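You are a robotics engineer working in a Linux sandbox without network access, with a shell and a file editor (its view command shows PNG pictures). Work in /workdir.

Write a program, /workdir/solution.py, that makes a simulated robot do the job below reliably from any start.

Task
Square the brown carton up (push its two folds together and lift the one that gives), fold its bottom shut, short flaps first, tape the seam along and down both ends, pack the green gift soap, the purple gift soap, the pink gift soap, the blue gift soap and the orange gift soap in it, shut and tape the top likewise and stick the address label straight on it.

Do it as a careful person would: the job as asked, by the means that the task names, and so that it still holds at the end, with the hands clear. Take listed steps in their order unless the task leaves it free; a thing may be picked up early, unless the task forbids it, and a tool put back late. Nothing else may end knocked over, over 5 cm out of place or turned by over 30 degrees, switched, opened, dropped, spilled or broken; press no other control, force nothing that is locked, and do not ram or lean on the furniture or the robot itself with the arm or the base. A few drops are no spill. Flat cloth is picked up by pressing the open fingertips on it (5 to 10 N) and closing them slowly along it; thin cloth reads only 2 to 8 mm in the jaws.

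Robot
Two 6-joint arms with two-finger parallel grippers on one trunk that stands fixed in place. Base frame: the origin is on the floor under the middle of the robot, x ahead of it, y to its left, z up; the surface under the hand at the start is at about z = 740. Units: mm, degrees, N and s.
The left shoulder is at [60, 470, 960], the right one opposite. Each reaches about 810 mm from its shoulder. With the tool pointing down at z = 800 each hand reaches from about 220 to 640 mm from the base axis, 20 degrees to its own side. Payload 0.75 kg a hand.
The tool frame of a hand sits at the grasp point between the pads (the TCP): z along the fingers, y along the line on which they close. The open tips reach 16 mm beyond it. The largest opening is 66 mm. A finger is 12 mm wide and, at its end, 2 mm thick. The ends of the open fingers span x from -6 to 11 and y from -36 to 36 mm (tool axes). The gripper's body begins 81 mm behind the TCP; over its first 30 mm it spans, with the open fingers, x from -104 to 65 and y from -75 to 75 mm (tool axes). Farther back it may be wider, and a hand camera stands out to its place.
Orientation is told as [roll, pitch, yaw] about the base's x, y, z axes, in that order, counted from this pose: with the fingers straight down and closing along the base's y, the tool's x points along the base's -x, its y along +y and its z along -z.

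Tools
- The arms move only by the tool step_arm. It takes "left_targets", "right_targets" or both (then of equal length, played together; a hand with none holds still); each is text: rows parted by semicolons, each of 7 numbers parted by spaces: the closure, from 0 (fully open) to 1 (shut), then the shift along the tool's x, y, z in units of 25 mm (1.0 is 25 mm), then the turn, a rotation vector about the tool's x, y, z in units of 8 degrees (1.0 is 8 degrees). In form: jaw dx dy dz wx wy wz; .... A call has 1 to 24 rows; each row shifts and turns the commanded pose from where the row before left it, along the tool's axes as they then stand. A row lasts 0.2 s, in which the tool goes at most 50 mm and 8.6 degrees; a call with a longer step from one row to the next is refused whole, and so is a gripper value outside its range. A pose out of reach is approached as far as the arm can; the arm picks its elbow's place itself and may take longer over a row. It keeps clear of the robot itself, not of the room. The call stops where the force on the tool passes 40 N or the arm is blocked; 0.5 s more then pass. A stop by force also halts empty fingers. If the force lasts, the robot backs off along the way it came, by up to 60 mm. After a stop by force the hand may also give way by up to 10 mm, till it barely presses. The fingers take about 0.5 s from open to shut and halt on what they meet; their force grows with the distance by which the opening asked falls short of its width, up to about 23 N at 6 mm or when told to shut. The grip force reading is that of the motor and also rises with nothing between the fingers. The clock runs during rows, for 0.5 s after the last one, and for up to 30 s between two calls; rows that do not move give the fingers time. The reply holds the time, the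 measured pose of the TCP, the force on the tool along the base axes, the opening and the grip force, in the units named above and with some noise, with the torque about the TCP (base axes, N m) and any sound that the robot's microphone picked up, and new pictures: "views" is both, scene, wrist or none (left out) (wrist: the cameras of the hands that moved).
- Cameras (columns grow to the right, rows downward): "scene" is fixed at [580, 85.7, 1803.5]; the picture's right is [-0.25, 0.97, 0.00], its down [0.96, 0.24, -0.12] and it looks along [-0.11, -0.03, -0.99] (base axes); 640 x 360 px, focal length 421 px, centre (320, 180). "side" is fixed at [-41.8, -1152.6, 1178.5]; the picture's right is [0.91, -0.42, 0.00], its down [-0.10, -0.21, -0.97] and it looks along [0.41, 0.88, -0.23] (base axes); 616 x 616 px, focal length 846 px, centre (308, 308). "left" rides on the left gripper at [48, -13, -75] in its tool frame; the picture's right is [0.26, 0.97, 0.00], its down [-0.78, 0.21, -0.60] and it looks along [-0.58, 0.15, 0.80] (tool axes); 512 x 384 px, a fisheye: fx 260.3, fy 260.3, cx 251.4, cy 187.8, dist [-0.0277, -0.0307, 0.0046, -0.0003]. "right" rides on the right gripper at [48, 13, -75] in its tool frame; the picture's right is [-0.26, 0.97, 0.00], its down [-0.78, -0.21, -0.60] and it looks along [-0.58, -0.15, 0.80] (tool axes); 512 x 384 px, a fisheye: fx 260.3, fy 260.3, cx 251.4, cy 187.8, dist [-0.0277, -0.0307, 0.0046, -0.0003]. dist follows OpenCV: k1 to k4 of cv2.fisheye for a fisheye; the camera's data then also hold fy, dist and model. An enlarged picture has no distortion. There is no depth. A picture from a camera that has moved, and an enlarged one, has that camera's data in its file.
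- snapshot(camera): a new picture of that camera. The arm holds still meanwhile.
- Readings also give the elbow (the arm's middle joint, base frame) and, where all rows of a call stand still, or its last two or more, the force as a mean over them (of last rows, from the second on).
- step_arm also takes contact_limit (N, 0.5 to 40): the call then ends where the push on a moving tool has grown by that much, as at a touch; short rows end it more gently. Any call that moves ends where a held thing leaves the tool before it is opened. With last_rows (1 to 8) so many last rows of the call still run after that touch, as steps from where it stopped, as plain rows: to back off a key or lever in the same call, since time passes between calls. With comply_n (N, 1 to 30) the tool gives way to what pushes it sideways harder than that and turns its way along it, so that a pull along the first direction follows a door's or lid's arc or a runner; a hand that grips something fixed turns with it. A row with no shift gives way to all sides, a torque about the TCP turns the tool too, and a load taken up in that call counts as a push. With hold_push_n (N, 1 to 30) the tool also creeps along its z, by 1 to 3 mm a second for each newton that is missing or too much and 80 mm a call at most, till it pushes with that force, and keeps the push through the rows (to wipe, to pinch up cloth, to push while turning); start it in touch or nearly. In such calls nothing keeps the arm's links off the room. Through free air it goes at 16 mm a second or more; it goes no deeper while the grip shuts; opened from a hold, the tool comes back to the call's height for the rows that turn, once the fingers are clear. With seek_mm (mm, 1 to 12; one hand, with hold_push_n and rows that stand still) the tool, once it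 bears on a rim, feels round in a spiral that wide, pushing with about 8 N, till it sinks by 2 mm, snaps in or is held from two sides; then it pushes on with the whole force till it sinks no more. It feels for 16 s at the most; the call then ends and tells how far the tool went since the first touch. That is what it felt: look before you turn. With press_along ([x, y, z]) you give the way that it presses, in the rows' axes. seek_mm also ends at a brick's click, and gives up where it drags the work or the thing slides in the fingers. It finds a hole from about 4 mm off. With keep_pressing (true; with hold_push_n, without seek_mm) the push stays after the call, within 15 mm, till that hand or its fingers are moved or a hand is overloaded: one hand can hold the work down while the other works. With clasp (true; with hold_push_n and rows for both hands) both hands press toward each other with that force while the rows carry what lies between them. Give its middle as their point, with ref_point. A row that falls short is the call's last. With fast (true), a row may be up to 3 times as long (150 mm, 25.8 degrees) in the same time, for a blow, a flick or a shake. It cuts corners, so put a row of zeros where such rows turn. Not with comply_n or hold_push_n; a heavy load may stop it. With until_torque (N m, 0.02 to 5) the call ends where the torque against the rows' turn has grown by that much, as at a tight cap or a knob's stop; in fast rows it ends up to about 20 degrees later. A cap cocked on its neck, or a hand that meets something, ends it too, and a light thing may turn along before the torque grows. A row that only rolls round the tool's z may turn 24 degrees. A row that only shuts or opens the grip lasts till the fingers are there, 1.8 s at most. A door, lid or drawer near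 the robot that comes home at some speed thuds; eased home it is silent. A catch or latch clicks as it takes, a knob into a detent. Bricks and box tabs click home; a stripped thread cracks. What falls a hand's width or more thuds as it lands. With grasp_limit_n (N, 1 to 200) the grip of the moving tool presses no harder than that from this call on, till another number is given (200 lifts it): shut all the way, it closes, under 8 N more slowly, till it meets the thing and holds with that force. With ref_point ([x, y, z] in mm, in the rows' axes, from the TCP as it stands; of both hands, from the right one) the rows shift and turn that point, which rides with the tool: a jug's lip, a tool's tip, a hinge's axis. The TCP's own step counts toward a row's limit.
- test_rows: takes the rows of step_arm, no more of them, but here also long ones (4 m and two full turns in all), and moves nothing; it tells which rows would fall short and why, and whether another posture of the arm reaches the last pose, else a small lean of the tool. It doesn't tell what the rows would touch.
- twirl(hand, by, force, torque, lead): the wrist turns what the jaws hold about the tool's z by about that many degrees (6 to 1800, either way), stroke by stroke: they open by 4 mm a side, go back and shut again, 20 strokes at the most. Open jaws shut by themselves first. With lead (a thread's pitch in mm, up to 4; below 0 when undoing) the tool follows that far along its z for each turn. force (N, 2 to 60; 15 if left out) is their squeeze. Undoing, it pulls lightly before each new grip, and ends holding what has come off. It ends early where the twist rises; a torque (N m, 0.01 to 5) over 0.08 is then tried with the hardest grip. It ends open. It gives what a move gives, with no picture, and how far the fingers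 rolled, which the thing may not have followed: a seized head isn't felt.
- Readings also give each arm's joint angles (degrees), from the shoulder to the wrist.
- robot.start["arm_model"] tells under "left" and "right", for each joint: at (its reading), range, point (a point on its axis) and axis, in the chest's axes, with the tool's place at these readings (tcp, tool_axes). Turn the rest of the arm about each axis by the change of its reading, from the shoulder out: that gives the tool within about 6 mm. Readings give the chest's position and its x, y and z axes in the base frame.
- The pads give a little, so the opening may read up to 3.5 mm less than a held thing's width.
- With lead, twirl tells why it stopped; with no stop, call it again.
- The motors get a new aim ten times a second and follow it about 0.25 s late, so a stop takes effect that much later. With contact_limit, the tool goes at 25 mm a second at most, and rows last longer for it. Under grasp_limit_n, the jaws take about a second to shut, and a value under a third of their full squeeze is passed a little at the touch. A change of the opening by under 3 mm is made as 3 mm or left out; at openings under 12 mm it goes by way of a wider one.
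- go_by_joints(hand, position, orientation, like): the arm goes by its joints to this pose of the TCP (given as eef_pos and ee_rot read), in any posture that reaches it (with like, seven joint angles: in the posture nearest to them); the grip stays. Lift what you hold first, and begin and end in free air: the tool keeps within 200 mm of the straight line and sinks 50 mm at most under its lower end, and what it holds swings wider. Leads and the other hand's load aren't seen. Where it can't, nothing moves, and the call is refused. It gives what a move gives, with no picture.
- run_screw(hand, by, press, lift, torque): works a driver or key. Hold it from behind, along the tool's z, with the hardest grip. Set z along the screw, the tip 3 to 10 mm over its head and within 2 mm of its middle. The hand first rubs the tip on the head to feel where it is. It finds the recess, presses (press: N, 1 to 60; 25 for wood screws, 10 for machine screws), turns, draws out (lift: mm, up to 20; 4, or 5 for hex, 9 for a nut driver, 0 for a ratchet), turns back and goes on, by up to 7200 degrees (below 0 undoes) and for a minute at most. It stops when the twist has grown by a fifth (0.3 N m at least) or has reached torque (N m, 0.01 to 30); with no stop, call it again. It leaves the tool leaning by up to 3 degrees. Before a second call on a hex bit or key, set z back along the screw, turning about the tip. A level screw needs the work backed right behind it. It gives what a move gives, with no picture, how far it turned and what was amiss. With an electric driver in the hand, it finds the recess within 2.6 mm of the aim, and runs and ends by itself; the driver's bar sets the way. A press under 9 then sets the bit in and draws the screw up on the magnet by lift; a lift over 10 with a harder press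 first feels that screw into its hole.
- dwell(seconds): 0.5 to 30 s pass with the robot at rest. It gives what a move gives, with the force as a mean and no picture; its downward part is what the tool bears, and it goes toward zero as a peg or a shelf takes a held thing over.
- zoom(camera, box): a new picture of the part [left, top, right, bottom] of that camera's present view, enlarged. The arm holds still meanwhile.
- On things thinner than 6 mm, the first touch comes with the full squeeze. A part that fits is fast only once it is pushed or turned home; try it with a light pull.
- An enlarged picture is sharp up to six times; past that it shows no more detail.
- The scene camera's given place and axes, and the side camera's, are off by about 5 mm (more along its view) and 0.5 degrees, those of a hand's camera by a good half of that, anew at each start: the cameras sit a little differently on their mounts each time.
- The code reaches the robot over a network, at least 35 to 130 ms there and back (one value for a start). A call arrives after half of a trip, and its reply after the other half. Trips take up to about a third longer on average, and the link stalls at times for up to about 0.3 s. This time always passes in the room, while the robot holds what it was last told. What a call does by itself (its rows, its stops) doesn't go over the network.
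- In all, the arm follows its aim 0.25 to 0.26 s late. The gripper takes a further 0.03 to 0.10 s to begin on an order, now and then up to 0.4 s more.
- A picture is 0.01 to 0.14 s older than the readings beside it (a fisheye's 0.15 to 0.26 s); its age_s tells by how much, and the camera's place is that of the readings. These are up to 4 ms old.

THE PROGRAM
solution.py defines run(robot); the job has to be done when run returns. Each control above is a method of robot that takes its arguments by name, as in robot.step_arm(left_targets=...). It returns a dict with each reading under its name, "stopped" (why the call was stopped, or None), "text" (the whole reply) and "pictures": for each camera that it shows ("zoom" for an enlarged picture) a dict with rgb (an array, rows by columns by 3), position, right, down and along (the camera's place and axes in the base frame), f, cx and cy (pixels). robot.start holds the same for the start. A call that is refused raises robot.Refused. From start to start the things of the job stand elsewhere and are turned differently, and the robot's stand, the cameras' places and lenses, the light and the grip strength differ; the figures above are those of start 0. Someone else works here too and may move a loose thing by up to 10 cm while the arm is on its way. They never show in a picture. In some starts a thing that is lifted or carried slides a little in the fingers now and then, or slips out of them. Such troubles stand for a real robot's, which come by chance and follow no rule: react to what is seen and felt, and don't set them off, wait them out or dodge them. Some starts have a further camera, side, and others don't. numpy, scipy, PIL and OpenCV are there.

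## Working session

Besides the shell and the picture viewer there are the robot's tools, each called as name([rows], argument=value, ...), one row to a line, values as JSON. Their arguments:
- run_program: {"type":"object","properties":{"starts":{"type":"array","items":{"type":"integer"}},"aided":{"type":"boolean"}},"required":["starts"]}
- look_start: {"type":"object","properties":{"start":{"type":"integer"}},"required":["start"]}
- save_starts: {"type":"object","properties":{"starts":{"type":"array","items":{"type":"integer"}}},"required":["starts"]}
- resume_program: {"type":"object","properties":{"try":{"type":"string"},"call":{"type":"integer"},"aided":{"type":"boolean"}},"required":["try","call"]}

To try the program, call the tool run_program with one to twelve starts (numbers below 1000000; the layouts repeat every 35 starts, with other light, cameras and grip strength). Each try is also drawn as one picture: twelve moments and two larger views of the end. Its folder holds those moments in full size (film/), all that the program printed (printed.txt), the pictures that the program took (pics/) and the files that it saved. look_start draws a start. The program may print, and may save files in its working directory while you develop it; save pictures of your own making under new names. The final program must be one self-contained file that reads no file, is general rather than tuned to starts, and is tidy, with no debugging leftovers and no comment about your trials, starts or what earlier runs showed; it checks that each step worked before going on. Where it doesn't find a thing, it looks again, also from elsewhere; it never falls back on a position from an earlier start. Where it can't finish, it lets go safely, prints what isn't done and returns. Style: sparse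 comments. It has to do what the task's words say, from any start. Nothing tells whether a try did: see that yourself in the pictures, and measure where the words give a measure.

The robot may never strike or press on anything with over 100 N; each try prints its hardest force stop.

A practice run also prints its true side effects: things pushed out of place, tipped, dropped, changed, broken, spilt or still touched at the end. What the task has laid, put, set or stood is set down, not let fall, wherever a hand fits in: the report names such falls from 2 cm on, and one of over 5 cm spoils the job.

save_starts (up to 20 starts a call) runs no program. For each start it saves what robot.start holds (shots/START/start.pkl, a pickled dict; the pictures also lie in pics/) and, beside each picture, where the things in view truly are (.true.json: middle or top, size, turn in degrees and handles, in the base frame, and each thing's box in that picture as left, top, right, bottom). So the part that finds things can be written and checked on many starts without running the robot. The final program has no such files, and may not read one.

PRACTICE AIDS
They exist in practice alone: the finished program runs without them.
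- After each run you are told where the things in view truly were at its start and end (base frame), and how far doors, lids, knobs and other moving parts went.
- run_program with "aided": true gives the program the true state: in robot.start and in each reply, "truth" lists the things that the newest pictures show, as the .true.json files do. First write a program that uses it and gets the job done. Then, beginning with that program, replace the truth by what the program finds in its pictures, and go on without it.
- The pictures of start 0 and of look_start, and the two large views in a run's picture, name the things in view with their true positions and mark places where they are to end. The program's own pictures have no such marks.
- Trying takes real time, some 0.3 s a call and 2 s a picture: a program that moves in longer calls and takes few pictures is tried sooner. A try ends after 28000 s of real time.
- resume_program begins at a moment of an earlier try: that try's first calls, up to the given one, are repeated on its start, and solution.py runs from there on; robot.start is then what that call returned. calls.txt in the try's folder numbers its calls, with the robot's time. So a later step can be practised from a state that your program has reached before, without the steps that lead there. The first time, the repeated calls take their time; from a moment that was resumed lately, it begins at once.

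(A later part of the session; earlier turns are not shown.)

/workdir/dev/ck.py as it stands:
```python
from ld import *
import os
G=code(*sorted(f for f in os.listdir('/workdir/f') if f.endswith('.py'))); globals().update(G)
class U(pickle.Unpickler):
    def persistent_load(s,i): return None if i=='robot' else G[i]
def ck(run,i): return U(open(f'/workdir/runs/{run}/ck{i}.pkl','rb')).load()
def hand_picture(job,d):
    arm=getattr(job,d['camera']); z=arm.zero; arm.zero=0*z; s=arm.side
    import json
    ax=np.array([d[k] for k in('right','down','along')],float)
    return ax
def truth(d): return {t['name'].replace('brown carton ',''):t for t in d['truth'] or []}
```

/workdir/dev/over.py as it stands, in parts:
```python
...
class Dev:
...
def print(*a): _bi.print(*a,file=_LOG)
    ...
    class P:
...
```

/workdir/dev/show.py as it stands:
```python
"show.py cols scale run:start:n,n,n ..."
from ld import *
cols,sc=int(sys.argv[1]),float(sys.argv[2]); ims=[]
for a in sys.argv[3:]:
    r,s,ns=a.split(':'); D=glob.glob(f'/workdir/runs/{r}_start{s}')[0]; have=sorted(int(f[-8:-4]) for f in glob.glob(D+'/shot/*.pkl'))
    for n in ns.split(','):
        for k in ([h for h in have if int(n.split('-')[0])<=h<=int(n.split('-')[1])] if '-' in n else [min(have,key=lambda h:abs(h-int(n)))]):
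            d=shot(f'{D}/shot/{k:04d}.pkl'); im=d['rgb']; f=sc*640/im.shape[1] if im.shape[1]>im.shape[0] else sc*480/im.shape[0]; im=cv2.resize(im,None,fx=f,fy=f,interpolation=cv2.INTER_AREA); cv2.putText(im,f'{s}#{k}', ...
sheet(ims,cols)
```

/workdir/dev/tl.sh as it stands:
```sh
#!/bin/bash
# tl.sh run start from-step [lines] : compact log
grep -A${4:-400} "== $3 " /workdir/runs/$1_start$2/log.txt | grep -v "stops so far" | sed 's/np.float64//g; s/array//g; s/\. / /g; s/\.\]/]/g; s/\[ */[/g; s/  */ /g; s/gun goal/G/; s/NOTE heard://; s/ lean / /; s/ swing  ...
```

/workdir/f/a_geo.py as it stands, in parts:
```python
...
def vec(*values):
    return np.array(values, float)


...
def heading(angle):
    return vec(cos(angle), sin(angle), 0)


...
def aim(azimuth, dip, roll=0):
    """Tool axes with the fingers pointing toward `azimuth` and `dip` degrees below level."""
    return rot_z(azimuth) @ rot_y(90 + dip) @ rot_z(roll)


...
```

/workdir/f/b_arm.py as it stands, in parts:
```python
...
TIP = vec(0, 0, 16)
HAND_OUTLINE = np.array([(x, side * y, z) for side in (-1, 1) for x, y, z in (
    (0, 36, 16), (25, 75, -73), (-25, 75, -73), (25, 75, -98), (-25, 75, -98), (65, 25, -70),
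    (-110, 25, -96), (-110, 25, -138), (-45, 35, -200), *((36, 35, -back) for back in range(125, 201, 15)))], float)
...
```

View /workdir/v/a.png

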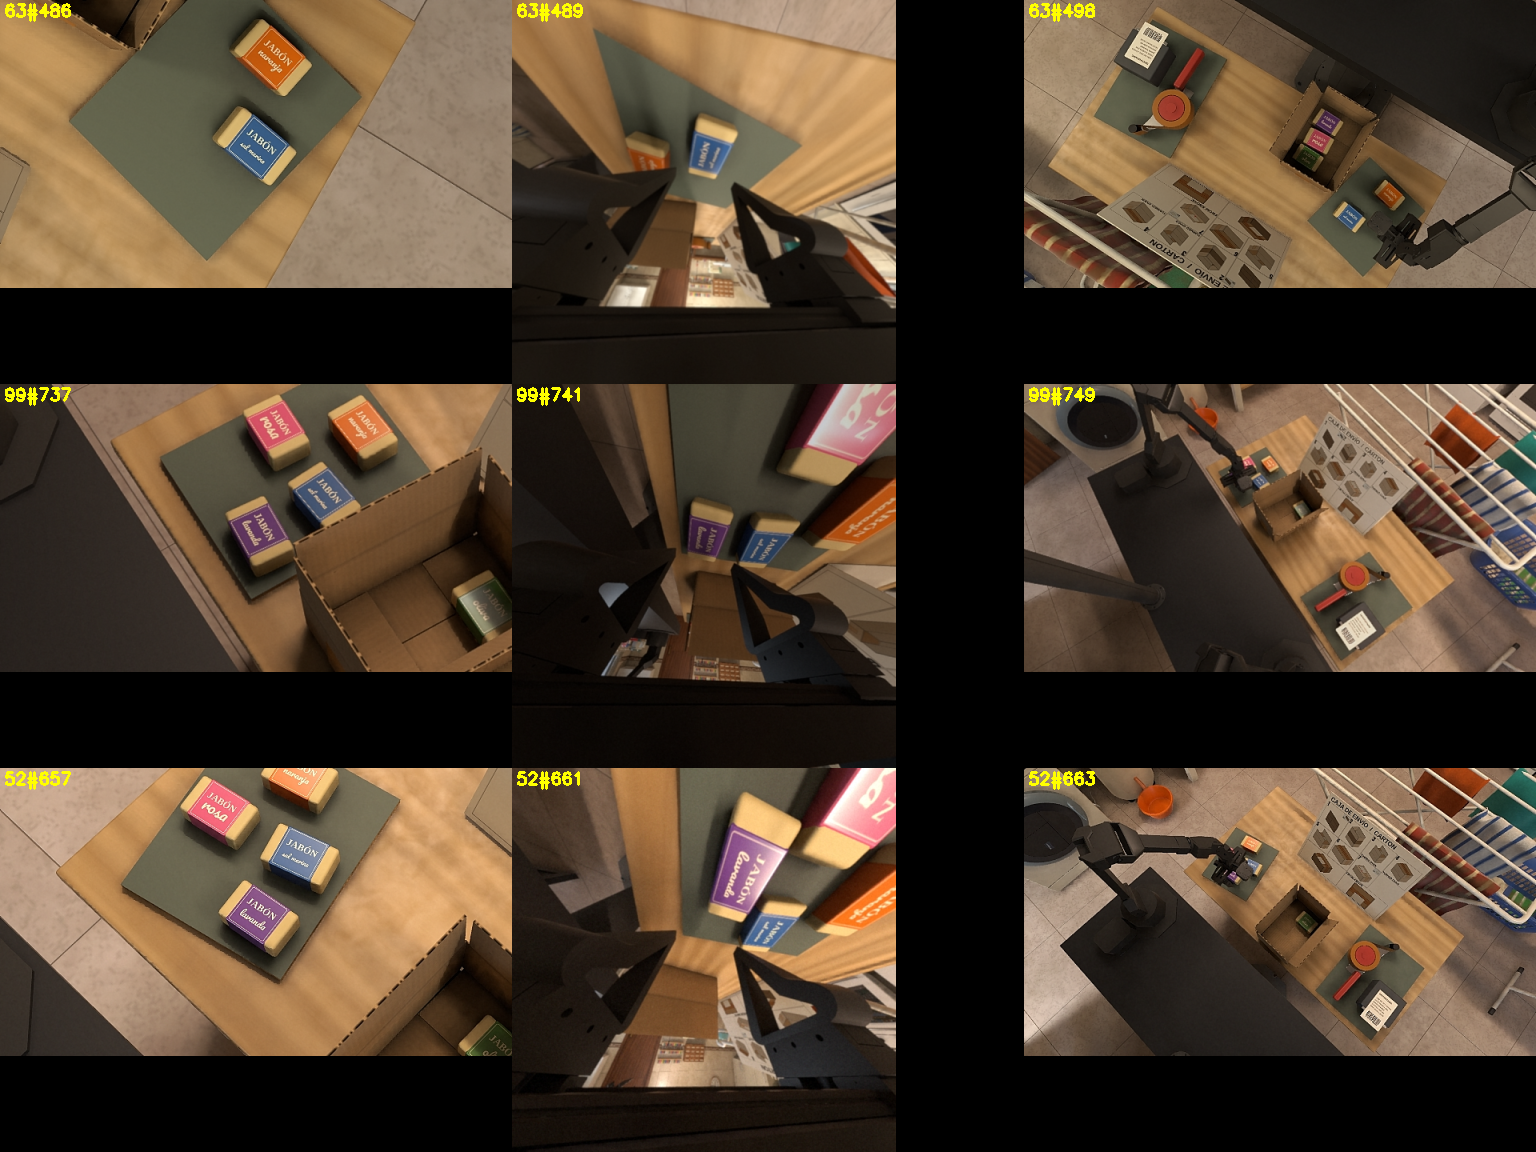

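```bash
cd /workdir/dev && grep -E "taped|== 1[56]" ../runs/128_start99/log.txt | head -5; ../dev/tl.sh 128 99 1 46 | cut -c1-150; grep "lift dip" ../runs/128_start99/log.txt;  python3 show.py 3 .9 128:99:1110-1113,160,161,121,122
```

```text
#627 taped 0.99
#883 == 15 fold the top t1422 real1828
#982 == 16 tape the top t1570 real2042
#1112 taped 0.75
#1227 taped 0.76
#46 == 1 square the carton t78 real78
#63 look lying [442 30 8 2 0 0 0 0] moved [2 5 0] true-est [-2 -5 -1.1] w? b[0 0 0 0] t[? -0 ? -0]
#79 felt left 19.7/6 19.0/5 16.9/5 15.6/4 14.8/4 14.0/5 13.9/7 13.7/9 13.4/10 13.7/11
#94 end pin lz745
#95 look lying [443 29 8 2 0 0 0 0] moved [2 -1 0] true-est [-1.7 -4.8 -1.1] w? b[0 0 -0 0] t[? -0 0 ?]
#109 felt right 18.0/10 17.2/12 15.2/13 14.2/13 12.7/12 11.7/15 11.4/19
#124 FORCE r 27 [-14 2 24] [23 28 116 51 40 -31] ['lift_fold', 'feel', 'feel']
#125 FORCE r 29 [-13 1 26] [23 28 116 51 40 -31] ['lift_fold', 'feel', 'feel']
#125 felt right 18.4/14 17.2/14 15.8/16 15.3/16 14.0/16 13.1/18 12.9/20 11.6/22 11.2/22 10.2/21 9.3/24 9.5/26
#138 felt right 16.1/4 13.7/4 12.8/4 10.6/5 9.9/5 8.0/4 7.3/4 5.7/8 5.7/10
#156 lift dip51 17/5.2 18/5.1/3,1 19/5.1/3,-0 17/5.0/3,-2 18/5.3/6,1 18/5.1/-8,-2 18/5.1/-8,-1 18/5.1/-9,-2 18/5.1/-8,-3 18/5.1/-8,-3 18/5.1/-7,-3
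#159 look lying [440 33 8 11 0 0 0 0] moved [-3 4 0] true-est [-2 -4.9 -0.8] w? b[-0 0 -0 0] t[? -0 0 ?]
#159 TROUBLE the carton is not square ['square:1273'] l[91 730 1157] gap0.0 r[298 -612 1144] gap65.9
#161 w? b[? ? ? ?] t[? ? ? ?]
#163 look lying [440 33 8 10 3 1 0 3] moved [0 0 0] w? b[? ? ? ?] t[? ? ? ?]
#179 look lying [442 25 8 2 0 0 0 0] moved [2 0 0] true-est [-2.4 -4.9 -1.1] w? b[-0 0 0 0] t[-0 -0 ? ?]
#195 NOTE left hand : row 1 (row 1: the arm would meet the robot's body; short by 7.0 mm and 1.0 degrees)
#201 end pin lz745
#202 look lying [442 25 8 2 0 0 0 0] moved [0 0 0] true-est [-2.4 -5 -1.1] w? b[-0 0 -0 0] t[? -0 0 ?]
#217 felt right 14.9/5 13.6/6 13.1/4 11.0/4 9.4/5 8.0/4 7.1/5 6.7/9 6.3/11
#235 lift dip50 20/5.1 20/5.1/4,0 20/5.1/5,2 20/5.1/4,-2 18/5.4/6,1 20/5.3/-7,-1 19/5.3/-9,-2 19/5.3/-8,-4 19/5.3/-7,-3 19/5.3/-7,-3 18/5.3/-6,-4
#239 look lying [439 27 8 11 0 0 0 0] moved [-3 2 1] true-est [-2.2 -4.9 -0.7] w? b[-0 0 -0 1] t[? -0 ? -0]
#239 TROUBLE the carton is not square ['square:1273'] l[72 726 1156] gap0.0 r[300 -614 1145] gap65.9
#241 w? b[? ? ? ?] t[? ? ? ?]
#243 look lying [439 27 8 11 0 2 1 -5] moved [0 0 0] w? b[? ? ? ?] t[? ? ? ?]
#263 end pin lz745
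#264 look lying [440 27 8 11 0 2 1 -5] moved [0 0 0] true-est [-2.2 -4.6 -1.1] w? b[-0 0 -0 1] t[? -0 0 ?]
#280 felt right 15.3/4 14.0/5 12.1/5 10.8/4 9.7/4 8.4/5 7.1/5 6.8/9 6.8/10
#289 lift dip46 16/5.3 17/5.3/-7,-1 17/5.3/-6,0 17/5.3/-5,-0 19/8.0/12,10
#289 TROUBLE the carton is caught or has slipped from under the finger ['square:1271', 'lift_fold_:2029', 'lift_fold:1359'] l[332 -11 745] gap0.0 r[38
#291 w? b[1 0 -0 -0] t[-0 ? ? -0]
#293 NOTE left hand : row 2 (row 2: the arm would meet the robot's body; short by 8.0 mm and 0.0 degrees)
#299 look lying [440 31 9 14 1 0 0 6] moved [1 4 1] true-est [-2.8 -5.3 0.3] w? b[1 0 -0 -0] t[? ? ? -0]
#315 look lying [442 25 7 2 0 0 0 0] moved [2 -1 -1] true-est [-2.4 -4.3 -1.1] w2 b[1 0 0 -0] t[-0 ? ? ?]
#334 NOTE left hand : row 4 (row 4: the arm would meet the robot's body; short by 4.0 mm and 1.0 degrees)
#334 end pin lz745
#335 look lying [444 25 7 2 0 0 0 0] moved [2 0 0] true-est [-2.2 -5 -0.6] w? b[1 0 -0 -0] t[? -0 0 ?]
#351 felt right 14.8/5 12.4/4 11.6/5 10.4/5 8.6/5 6.9/4 6.2/7 6.3/10 6.2/11
#365 FORCE r 28 [-10 -20 17] [48 33 91 57 39 -0] ['square', 'lift_fold_', 'lift_fold']
#369 lift dip45 10/5.4 10/5.3/-2,-0 12/5.3/-3,1 10/5.3/-3,1 11/5.3/-3,2 10/5.3/-3,2 10/5.3/-3,1 11/5.3/-3,-1 10/5.3/-3,-1 10/5.3/-5,-3 12/5.3/-2,-12
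#373 look lying [446 28 7 93 0 0 0 0] moved [2 3 0] true-est [-2.5 -3.5 0.2] w? b[2 0 -0 -0] t[? ? 0 -0]
#373 == 2 stand it bottom up t599 real769
#380 gap 2.6 N 30.5 lag [-1.3 2.4 -2.8]
#390 look on its [364 -101 49 90 1 0 -2 1] moved [-2 4 -1] true-est [-2.6 -2.8 -1 ] -0 w89 b[2 0 0 -1] t[? ? ? -0]
#390 == 3 fold the bottom's short flaps t637 real807
#417 followed 18 l at [87 18 -38] lag [1 2 -1] push [5 1 -4] r at [-89 20 -38] lag [1 0 -1] push [-3 -3 -0]
#422 look on its [364 -102 47 88 102 96 -3 0] moved [0 0 -2] true-est [-2.2 -2.5 -1 ] -2 w87 b[98 97 -1 -2] t[? -0 ? ?]
#156 lift dip51 17/5.2 18/5.1/3,1 19/5.1/3,-0 17/5.0/3,-2 18/5.3/6,1 18/5.1/-8,-2 18/5.1/-8,-1 18/5.1/-9,-2 18/5.1/-8,-3 18/5.1/-8,-3 18/5.1/-7,-3
#235 lift dip50 20/5.1 20/5.1/4,0 20/5.1/5,2 20/5.1/4,-2 18/5.4/6,1 20/5.3/-7,-1 19/5.3/-9,-2 19/5.3/-8,-4 19/5.3/-7,-3 19/5.3/-7,-3 18/5.3/-6,-4
#289 lift dip46 16/5.3 17/5.3/-7,-1 17/5.3/-6,0 17/5.3/-5,-0 19/8.0/12,10
#369 lift dip45 10/5.4 10/5.3/-2,-0 12/5.3/-3,1 10/5.3/-3,1 11/5.3/-3,2 10/5.3/-3,2 10/5.3/-3,1 11/5.3/-3,-1 10/5.3/-3,-1 10/5.3/-5,-3 12/5.3/-2,-12
```

View /workdir/v/a.png

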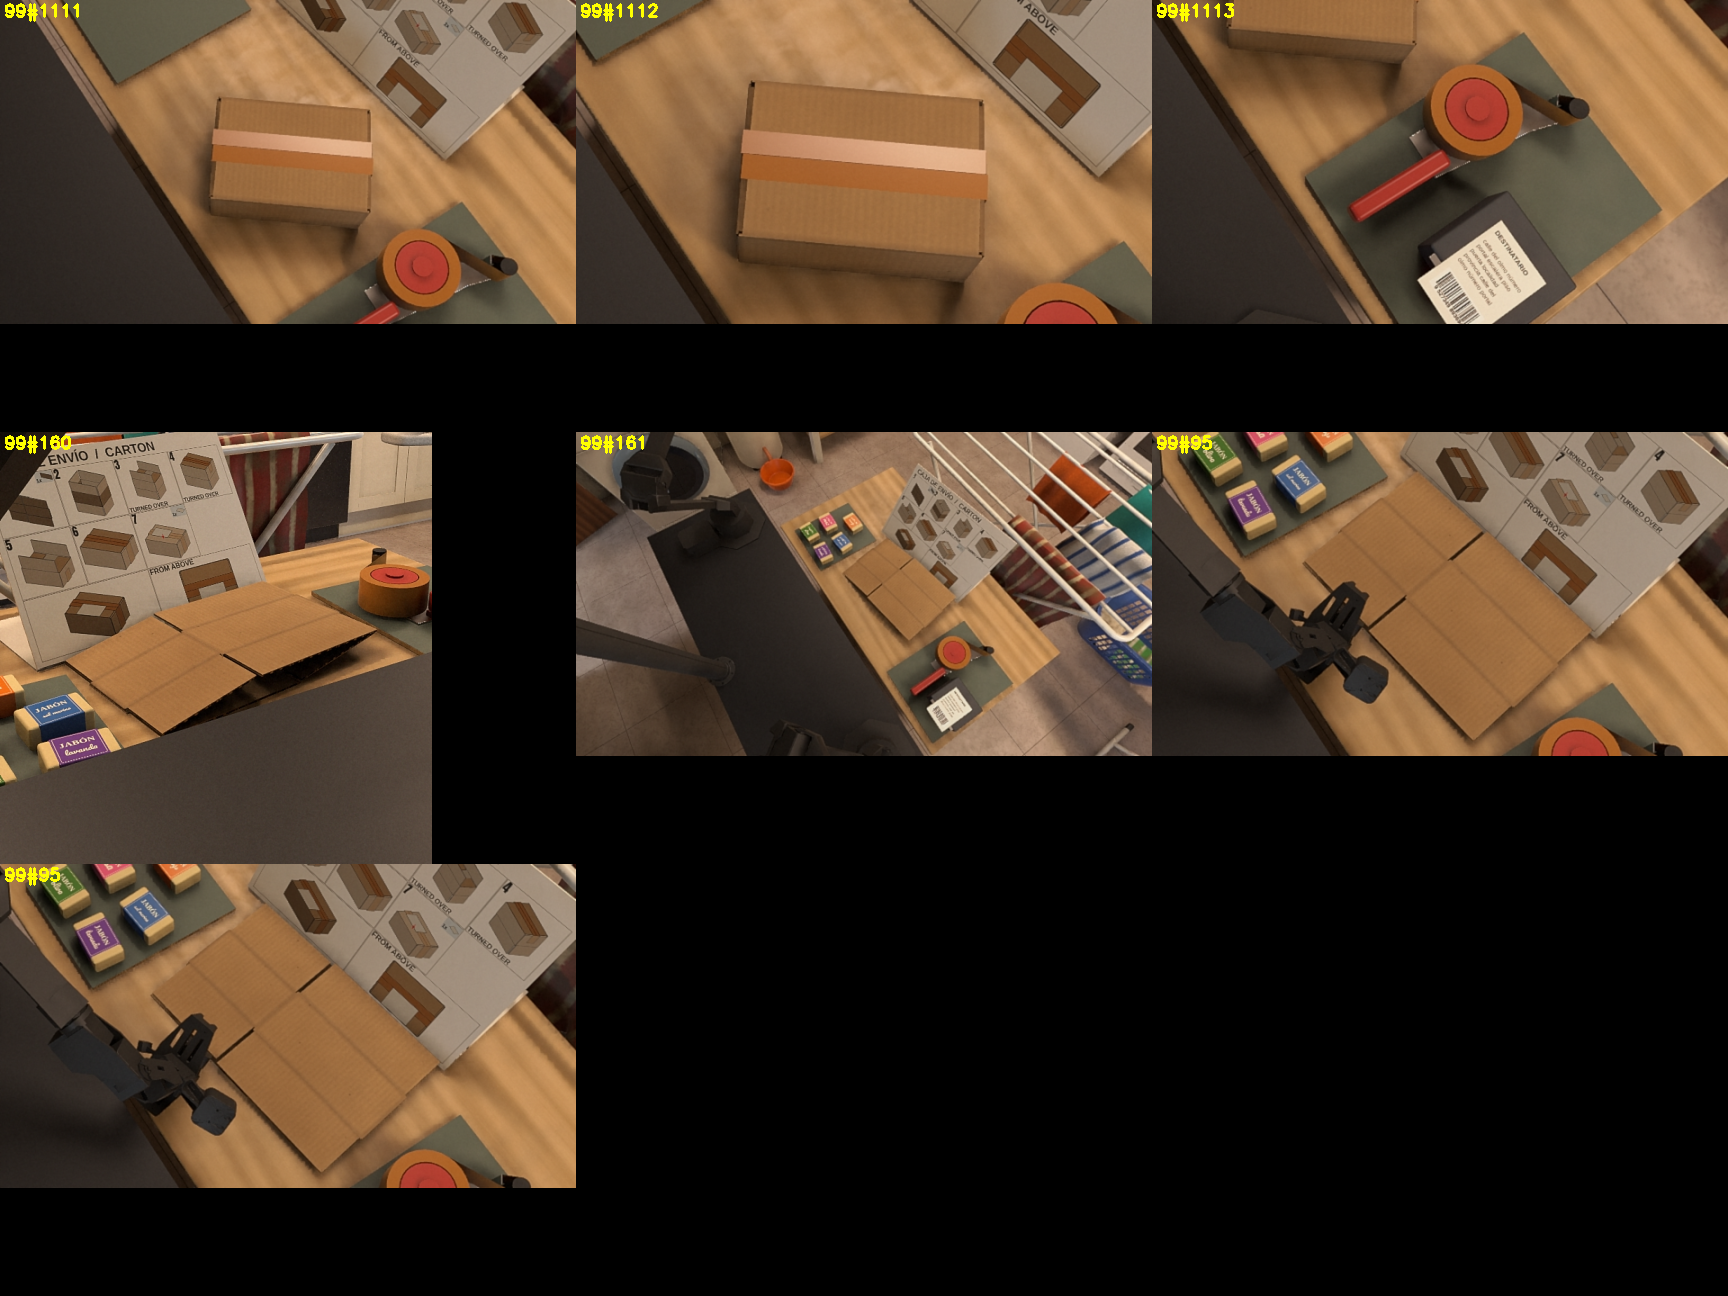

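```bash
cd /workdir/dev && cat > t_pin.py <<'E'
from ck import *
print('dip    '+' '.join('%10d'%d for d in (36,38,41,43,45,47,50)))
for az in (-25,-15,0,8,13,20,26,32,40):
    out=[]
    for dip in (36,38,41,43,45,47,50):
        R=aim(az,dip,90); P=(np.vstack([HAND_OUTLINE,[(36,s*35,-b) for s in (-1,1) for b in range(125,201)]])-TIP)@R.T+vec(0,0,742)
        low=P[P[:,2]<842]; k=np.argmin(low[:,0]); rail=P[[1,2,16,17]]; rail=P[(np.abs(np.vstack([HAND_OUTLINE,np.zeros((152,3))])[:,1])==75)]
        out.append('%4.0f/%4.0f'%(181-low[k,0],(rail@heading(8)).max()))
    print('az%4d '%az,'  '.join(out))
E
python3 t_pin.py; cd ..; for f in runs/12[468]_*; do paste <(echo $f | sed 's/runs.//') <(grep -m1 -A1 "end pin" $f/log.txt | grep look | cut -d'[' -f2 | cut -c1-12) <(grep -m1 "lift dip" $f/log.txt | cut -d' ' -f3,8,9) <(grep -m1 -A3 "lift dip" $f/log.txt | grep -m1 "look lying" | sed 's/.*moved//' | cut -c1-50); done
```

```text
dip            36         38         41         43         45         47         50
az -25   377/ -10   351/  -6   348/  -1   345/   2   342/   5   339/   9   310/  14
az -15   381/ -16   350/ -12   338/  -7   335/  -3   332/   1   329/   4   314/  10
az   0   376/ -24   366/ -20   349/ -14   339/ -10   330/  -6   322/  -2   312/   4
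az   8   379/ -28   369/ -24   352/ -18   343/ -14   334/ -10   325/  -6   314/   0
az  13   379/ -26   369/ -22   353/ -16   343/ -12   334/  -8   326/  -4   315/   2
az  20   377/ -22   367/ -18   351/ -12   342/  -8   334/  -4   326/  -1   315/   5
az  26   372/ -19   363/ -15   348/  -9   339/  -6   331/  -2   323/   2   313/   8
az  32   366/ -15   357/ -12   342/  -6   334/  -3   327/   1   320/   5   309/  10
az  40   354/ -10   346/  -7   333/  -2   326/   1   318/   5   312/   8   303/  13
124_start103	480 179  -1 	dip41 7/0.6/-3,-2 6/0.6/-4,-2	 [1 0 0] true-est [ 4.2 -0.4  0.3] w93 b[2 0 -0 -1
124_start35	473  67  -1 	dip42 18/6.2/-3,-0 17/6.2/-4,-1	 [-31   3  -5] true-est [23.5 -1.4 29. ] w? b[2 0 
124_start44	479  58  -2 	dip43 16/2.7/-0,2 16/2.7/-3,-2	 [-33  -5   1] true-est [-13.3   7.3  -0. ] w? b[?
124_start50	466  16   0 	dip45 16/6.9/-4,0 17/6.9/-4,1	 [0 7 0] true-est [-2.9 -1.7  0.1] w92 b[2 0 -0 -0
124_start51	452 121   2 	dip46 15/4.7/-1,-1 15/4.7/-2,-1	 [0 3 0] true-est [-0.5 -1.6  0.2] w? b[? 0 -0 -0]
124_start54	474 166  -1 	dip41 16/7.8/-3,-1 16/7.8/-4,-2	 [-30  11   0] true-est [14.2 -6.4 26.5] w91 b[? 0
124_start60	449 117   1 	dip48 16/6.6/8,8 21/10.5/28,14	 [4 1 4] true-est [2.2 2.7 1. ] w93 b[1 0 -0 -0] t
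124_start63	469 -30   0 	dip43 15/4.9/-4,-1 15/4.8/-4,-1	 [-75   3  -8] true-est [48.1  3.6 28.5] w? b[2 0 
124_start66	472 132  -1 	dip44 16/3.2/-2,-1 17/3.2/-2,-1	 [ -1 -19   0] true-est [ 2.2  5.6 -1.4] w78 b[0 1
124_start69	431  52   9 	dip53 20/12.2/14,7 26/16.7/35,13	
124_start97	451 -31   0 	dip47 16/7.2/-3,-1 16/7.2/-4,-1	 [-1  6  0] true-est [-2.3  3.   0.1] w? b[? 0 -0 
124_start99	438  20   8 	dip54 20/7.9/17,12 26/14.0/37,11	
126_start35	475  72  -1 	dip42 16/6.6/-4,0 16/6.6/-4,1	 [0 0 0] true-est [ 3.  -1.2  0.2] w? b[2 0 -0 -0]
126_start36	460  -6  -1 	dip43 17/5.6/-5,-1 16/5.6/-5,-0	 [-37  -8   3] true-est [ 2.1 -9.2  0.5] w88 b[1 0
126_start37	473  66  -1 	dip42 14/3.6/-2,0 13/3.7/-2,-1	 [-88 -30   1] true-est [76.8 35.4 59.5] w92 b[2 0
126_start38	457  91  -3 	dip42 16/5.7/-2,-1 17/5.7/-2,-1	 [ 4 18  0] true-est [-2.1 -7.3  0. ] w? b[2 1 -0 
126_start45	474 -26  -1 	dip43 16/5.2/-2,-1 16/5.2/-3,-1	 [-35  -5   3] true-est [-4.8 -2.   0.5] w? b[1 0 
126_start47	471  -5   1 	dip43 16/1.3/-3,0 16/1.3/-4,-0	 [-82   0  -8] true-est [49.8  1.2 28.5] w91 b[2 0
126_start48	475 -12  -2 	dip43 18/7.7/-3,-2 18/7.7/-3,-1	 [2 4 0] true-est [-4.   4.7  0.1] w? b[2 1 -0 -1]
126_start63	469 -31   0 	dip43 15/5.2/-4,-1 16/5.2/-3,-1	 [-73   5  -7] true-est [47.1  0.1 28.5] w? b[2 0 
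126_start67	443  84  -7 	dip48 15/6.7/-1,1 14/6.7/-1,1	 [1 3 0] true-est [-0.   1.3  0.1] w? b[? 1 -0 -1]
126_start69	427  68   9 	dip61 14/8.0/-8,-3 13/8.0/-7,-2	 [-2  3  0] true-est [ 1.6 -3.6 -1.7] w? b[? 0 -0 
126_start97	450 -31   0 	dip43 17/7.4/-4,-1 16/7.4/-3,-1	 [-83   6  -6] true-est [45.9  1.9 27. ] w? b[? 0 
126_start99	439  23   8 	dip46 12/4.5/-2,-6 12/4.5/-4,-5	 [ 1 -3  0] true-est [-1.9 -6.   0.2] w? b[-1 0 0 
128_start39	476 118  -1 	dip42 13/4.8/-3,-0 14/4.8/-3,-0	 [4 4 1] true-est [-1.2 -0.4  0.3] w93 b[2 0 -0 -0
128_start40	476  76  -2 	dip42 14/5.6/-1,1 14/5.6/-4,1	 [2 5 1] true-est [6.3 1.1 0.1] w? b[2 0 -0 -1] t[
128_start43	473 107   0 	dip41 17/3.4/-4,-2 18/3.3/-6,-3	 [-29 -10 -25] true-est [21.8 10.8 29.2] w80 b[1 1
128_start46	471 113  -1 	dip42 14/7.1/-1,-0 16/7.1/-1,-0	 [ 0 24  1] true-est [ 0.2 -4.7  0.1] w93 b[2 0 -0
128_start49	476 108  -1 	dip42 15/3.2/-2,1 15/3.2/-3,2	 [-47  19 -12] true-est [27.3 -5.8 25.6] w? b[2 -0
128_start52	473 127   0 	dip41 13/3.7/-2,-1 14/3.7/-3,-1	 [ 1 21  0] true-est [-0.8 -8.4  0.1] w? b[2 0 -0 
128_start53	457  76  -1 	dip45 15/7.2/-3,-1 15/7.2/-3,-0	 [ 0 -3  0] true-est [5.9 0.2 0.6] w92 b[2 0 -0 -1
128_start56	471  88   1 	dip42 15/8.0/-2,2 16/8.0/-1,1	 [-1  5  0] true-est [ 0.  -1.1  0. ] w93 b[2 -0 -
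128_start58	474 111   0 	dip42 14/4.4/-2,0 15/4.4/-3,1	 [-32  -5  -1] true-est [14.4  3.9 28. ] w? b[? 0 
128_start63	469 -31   0 	dip43 17/5.9/-3,0 17/5.9/-4,-0	 [-70   4  -7] true-est [44.9  3.  28. ] w? b[2 0 
128_start69	432  65   9 	dip43 19/6.1/-4,-3 17/6.1/-4,-3	 [-25 -14  -3] true-est [20.8  8.5 28. ] w? b[? 0 
128_start99	443  29   8 	dip51 18/5.3/6,1 18/5.1/-8,-2	 [-3  4  0] true-est [-2.  -4.9 -0.8] w? b[-0 0 -0
```

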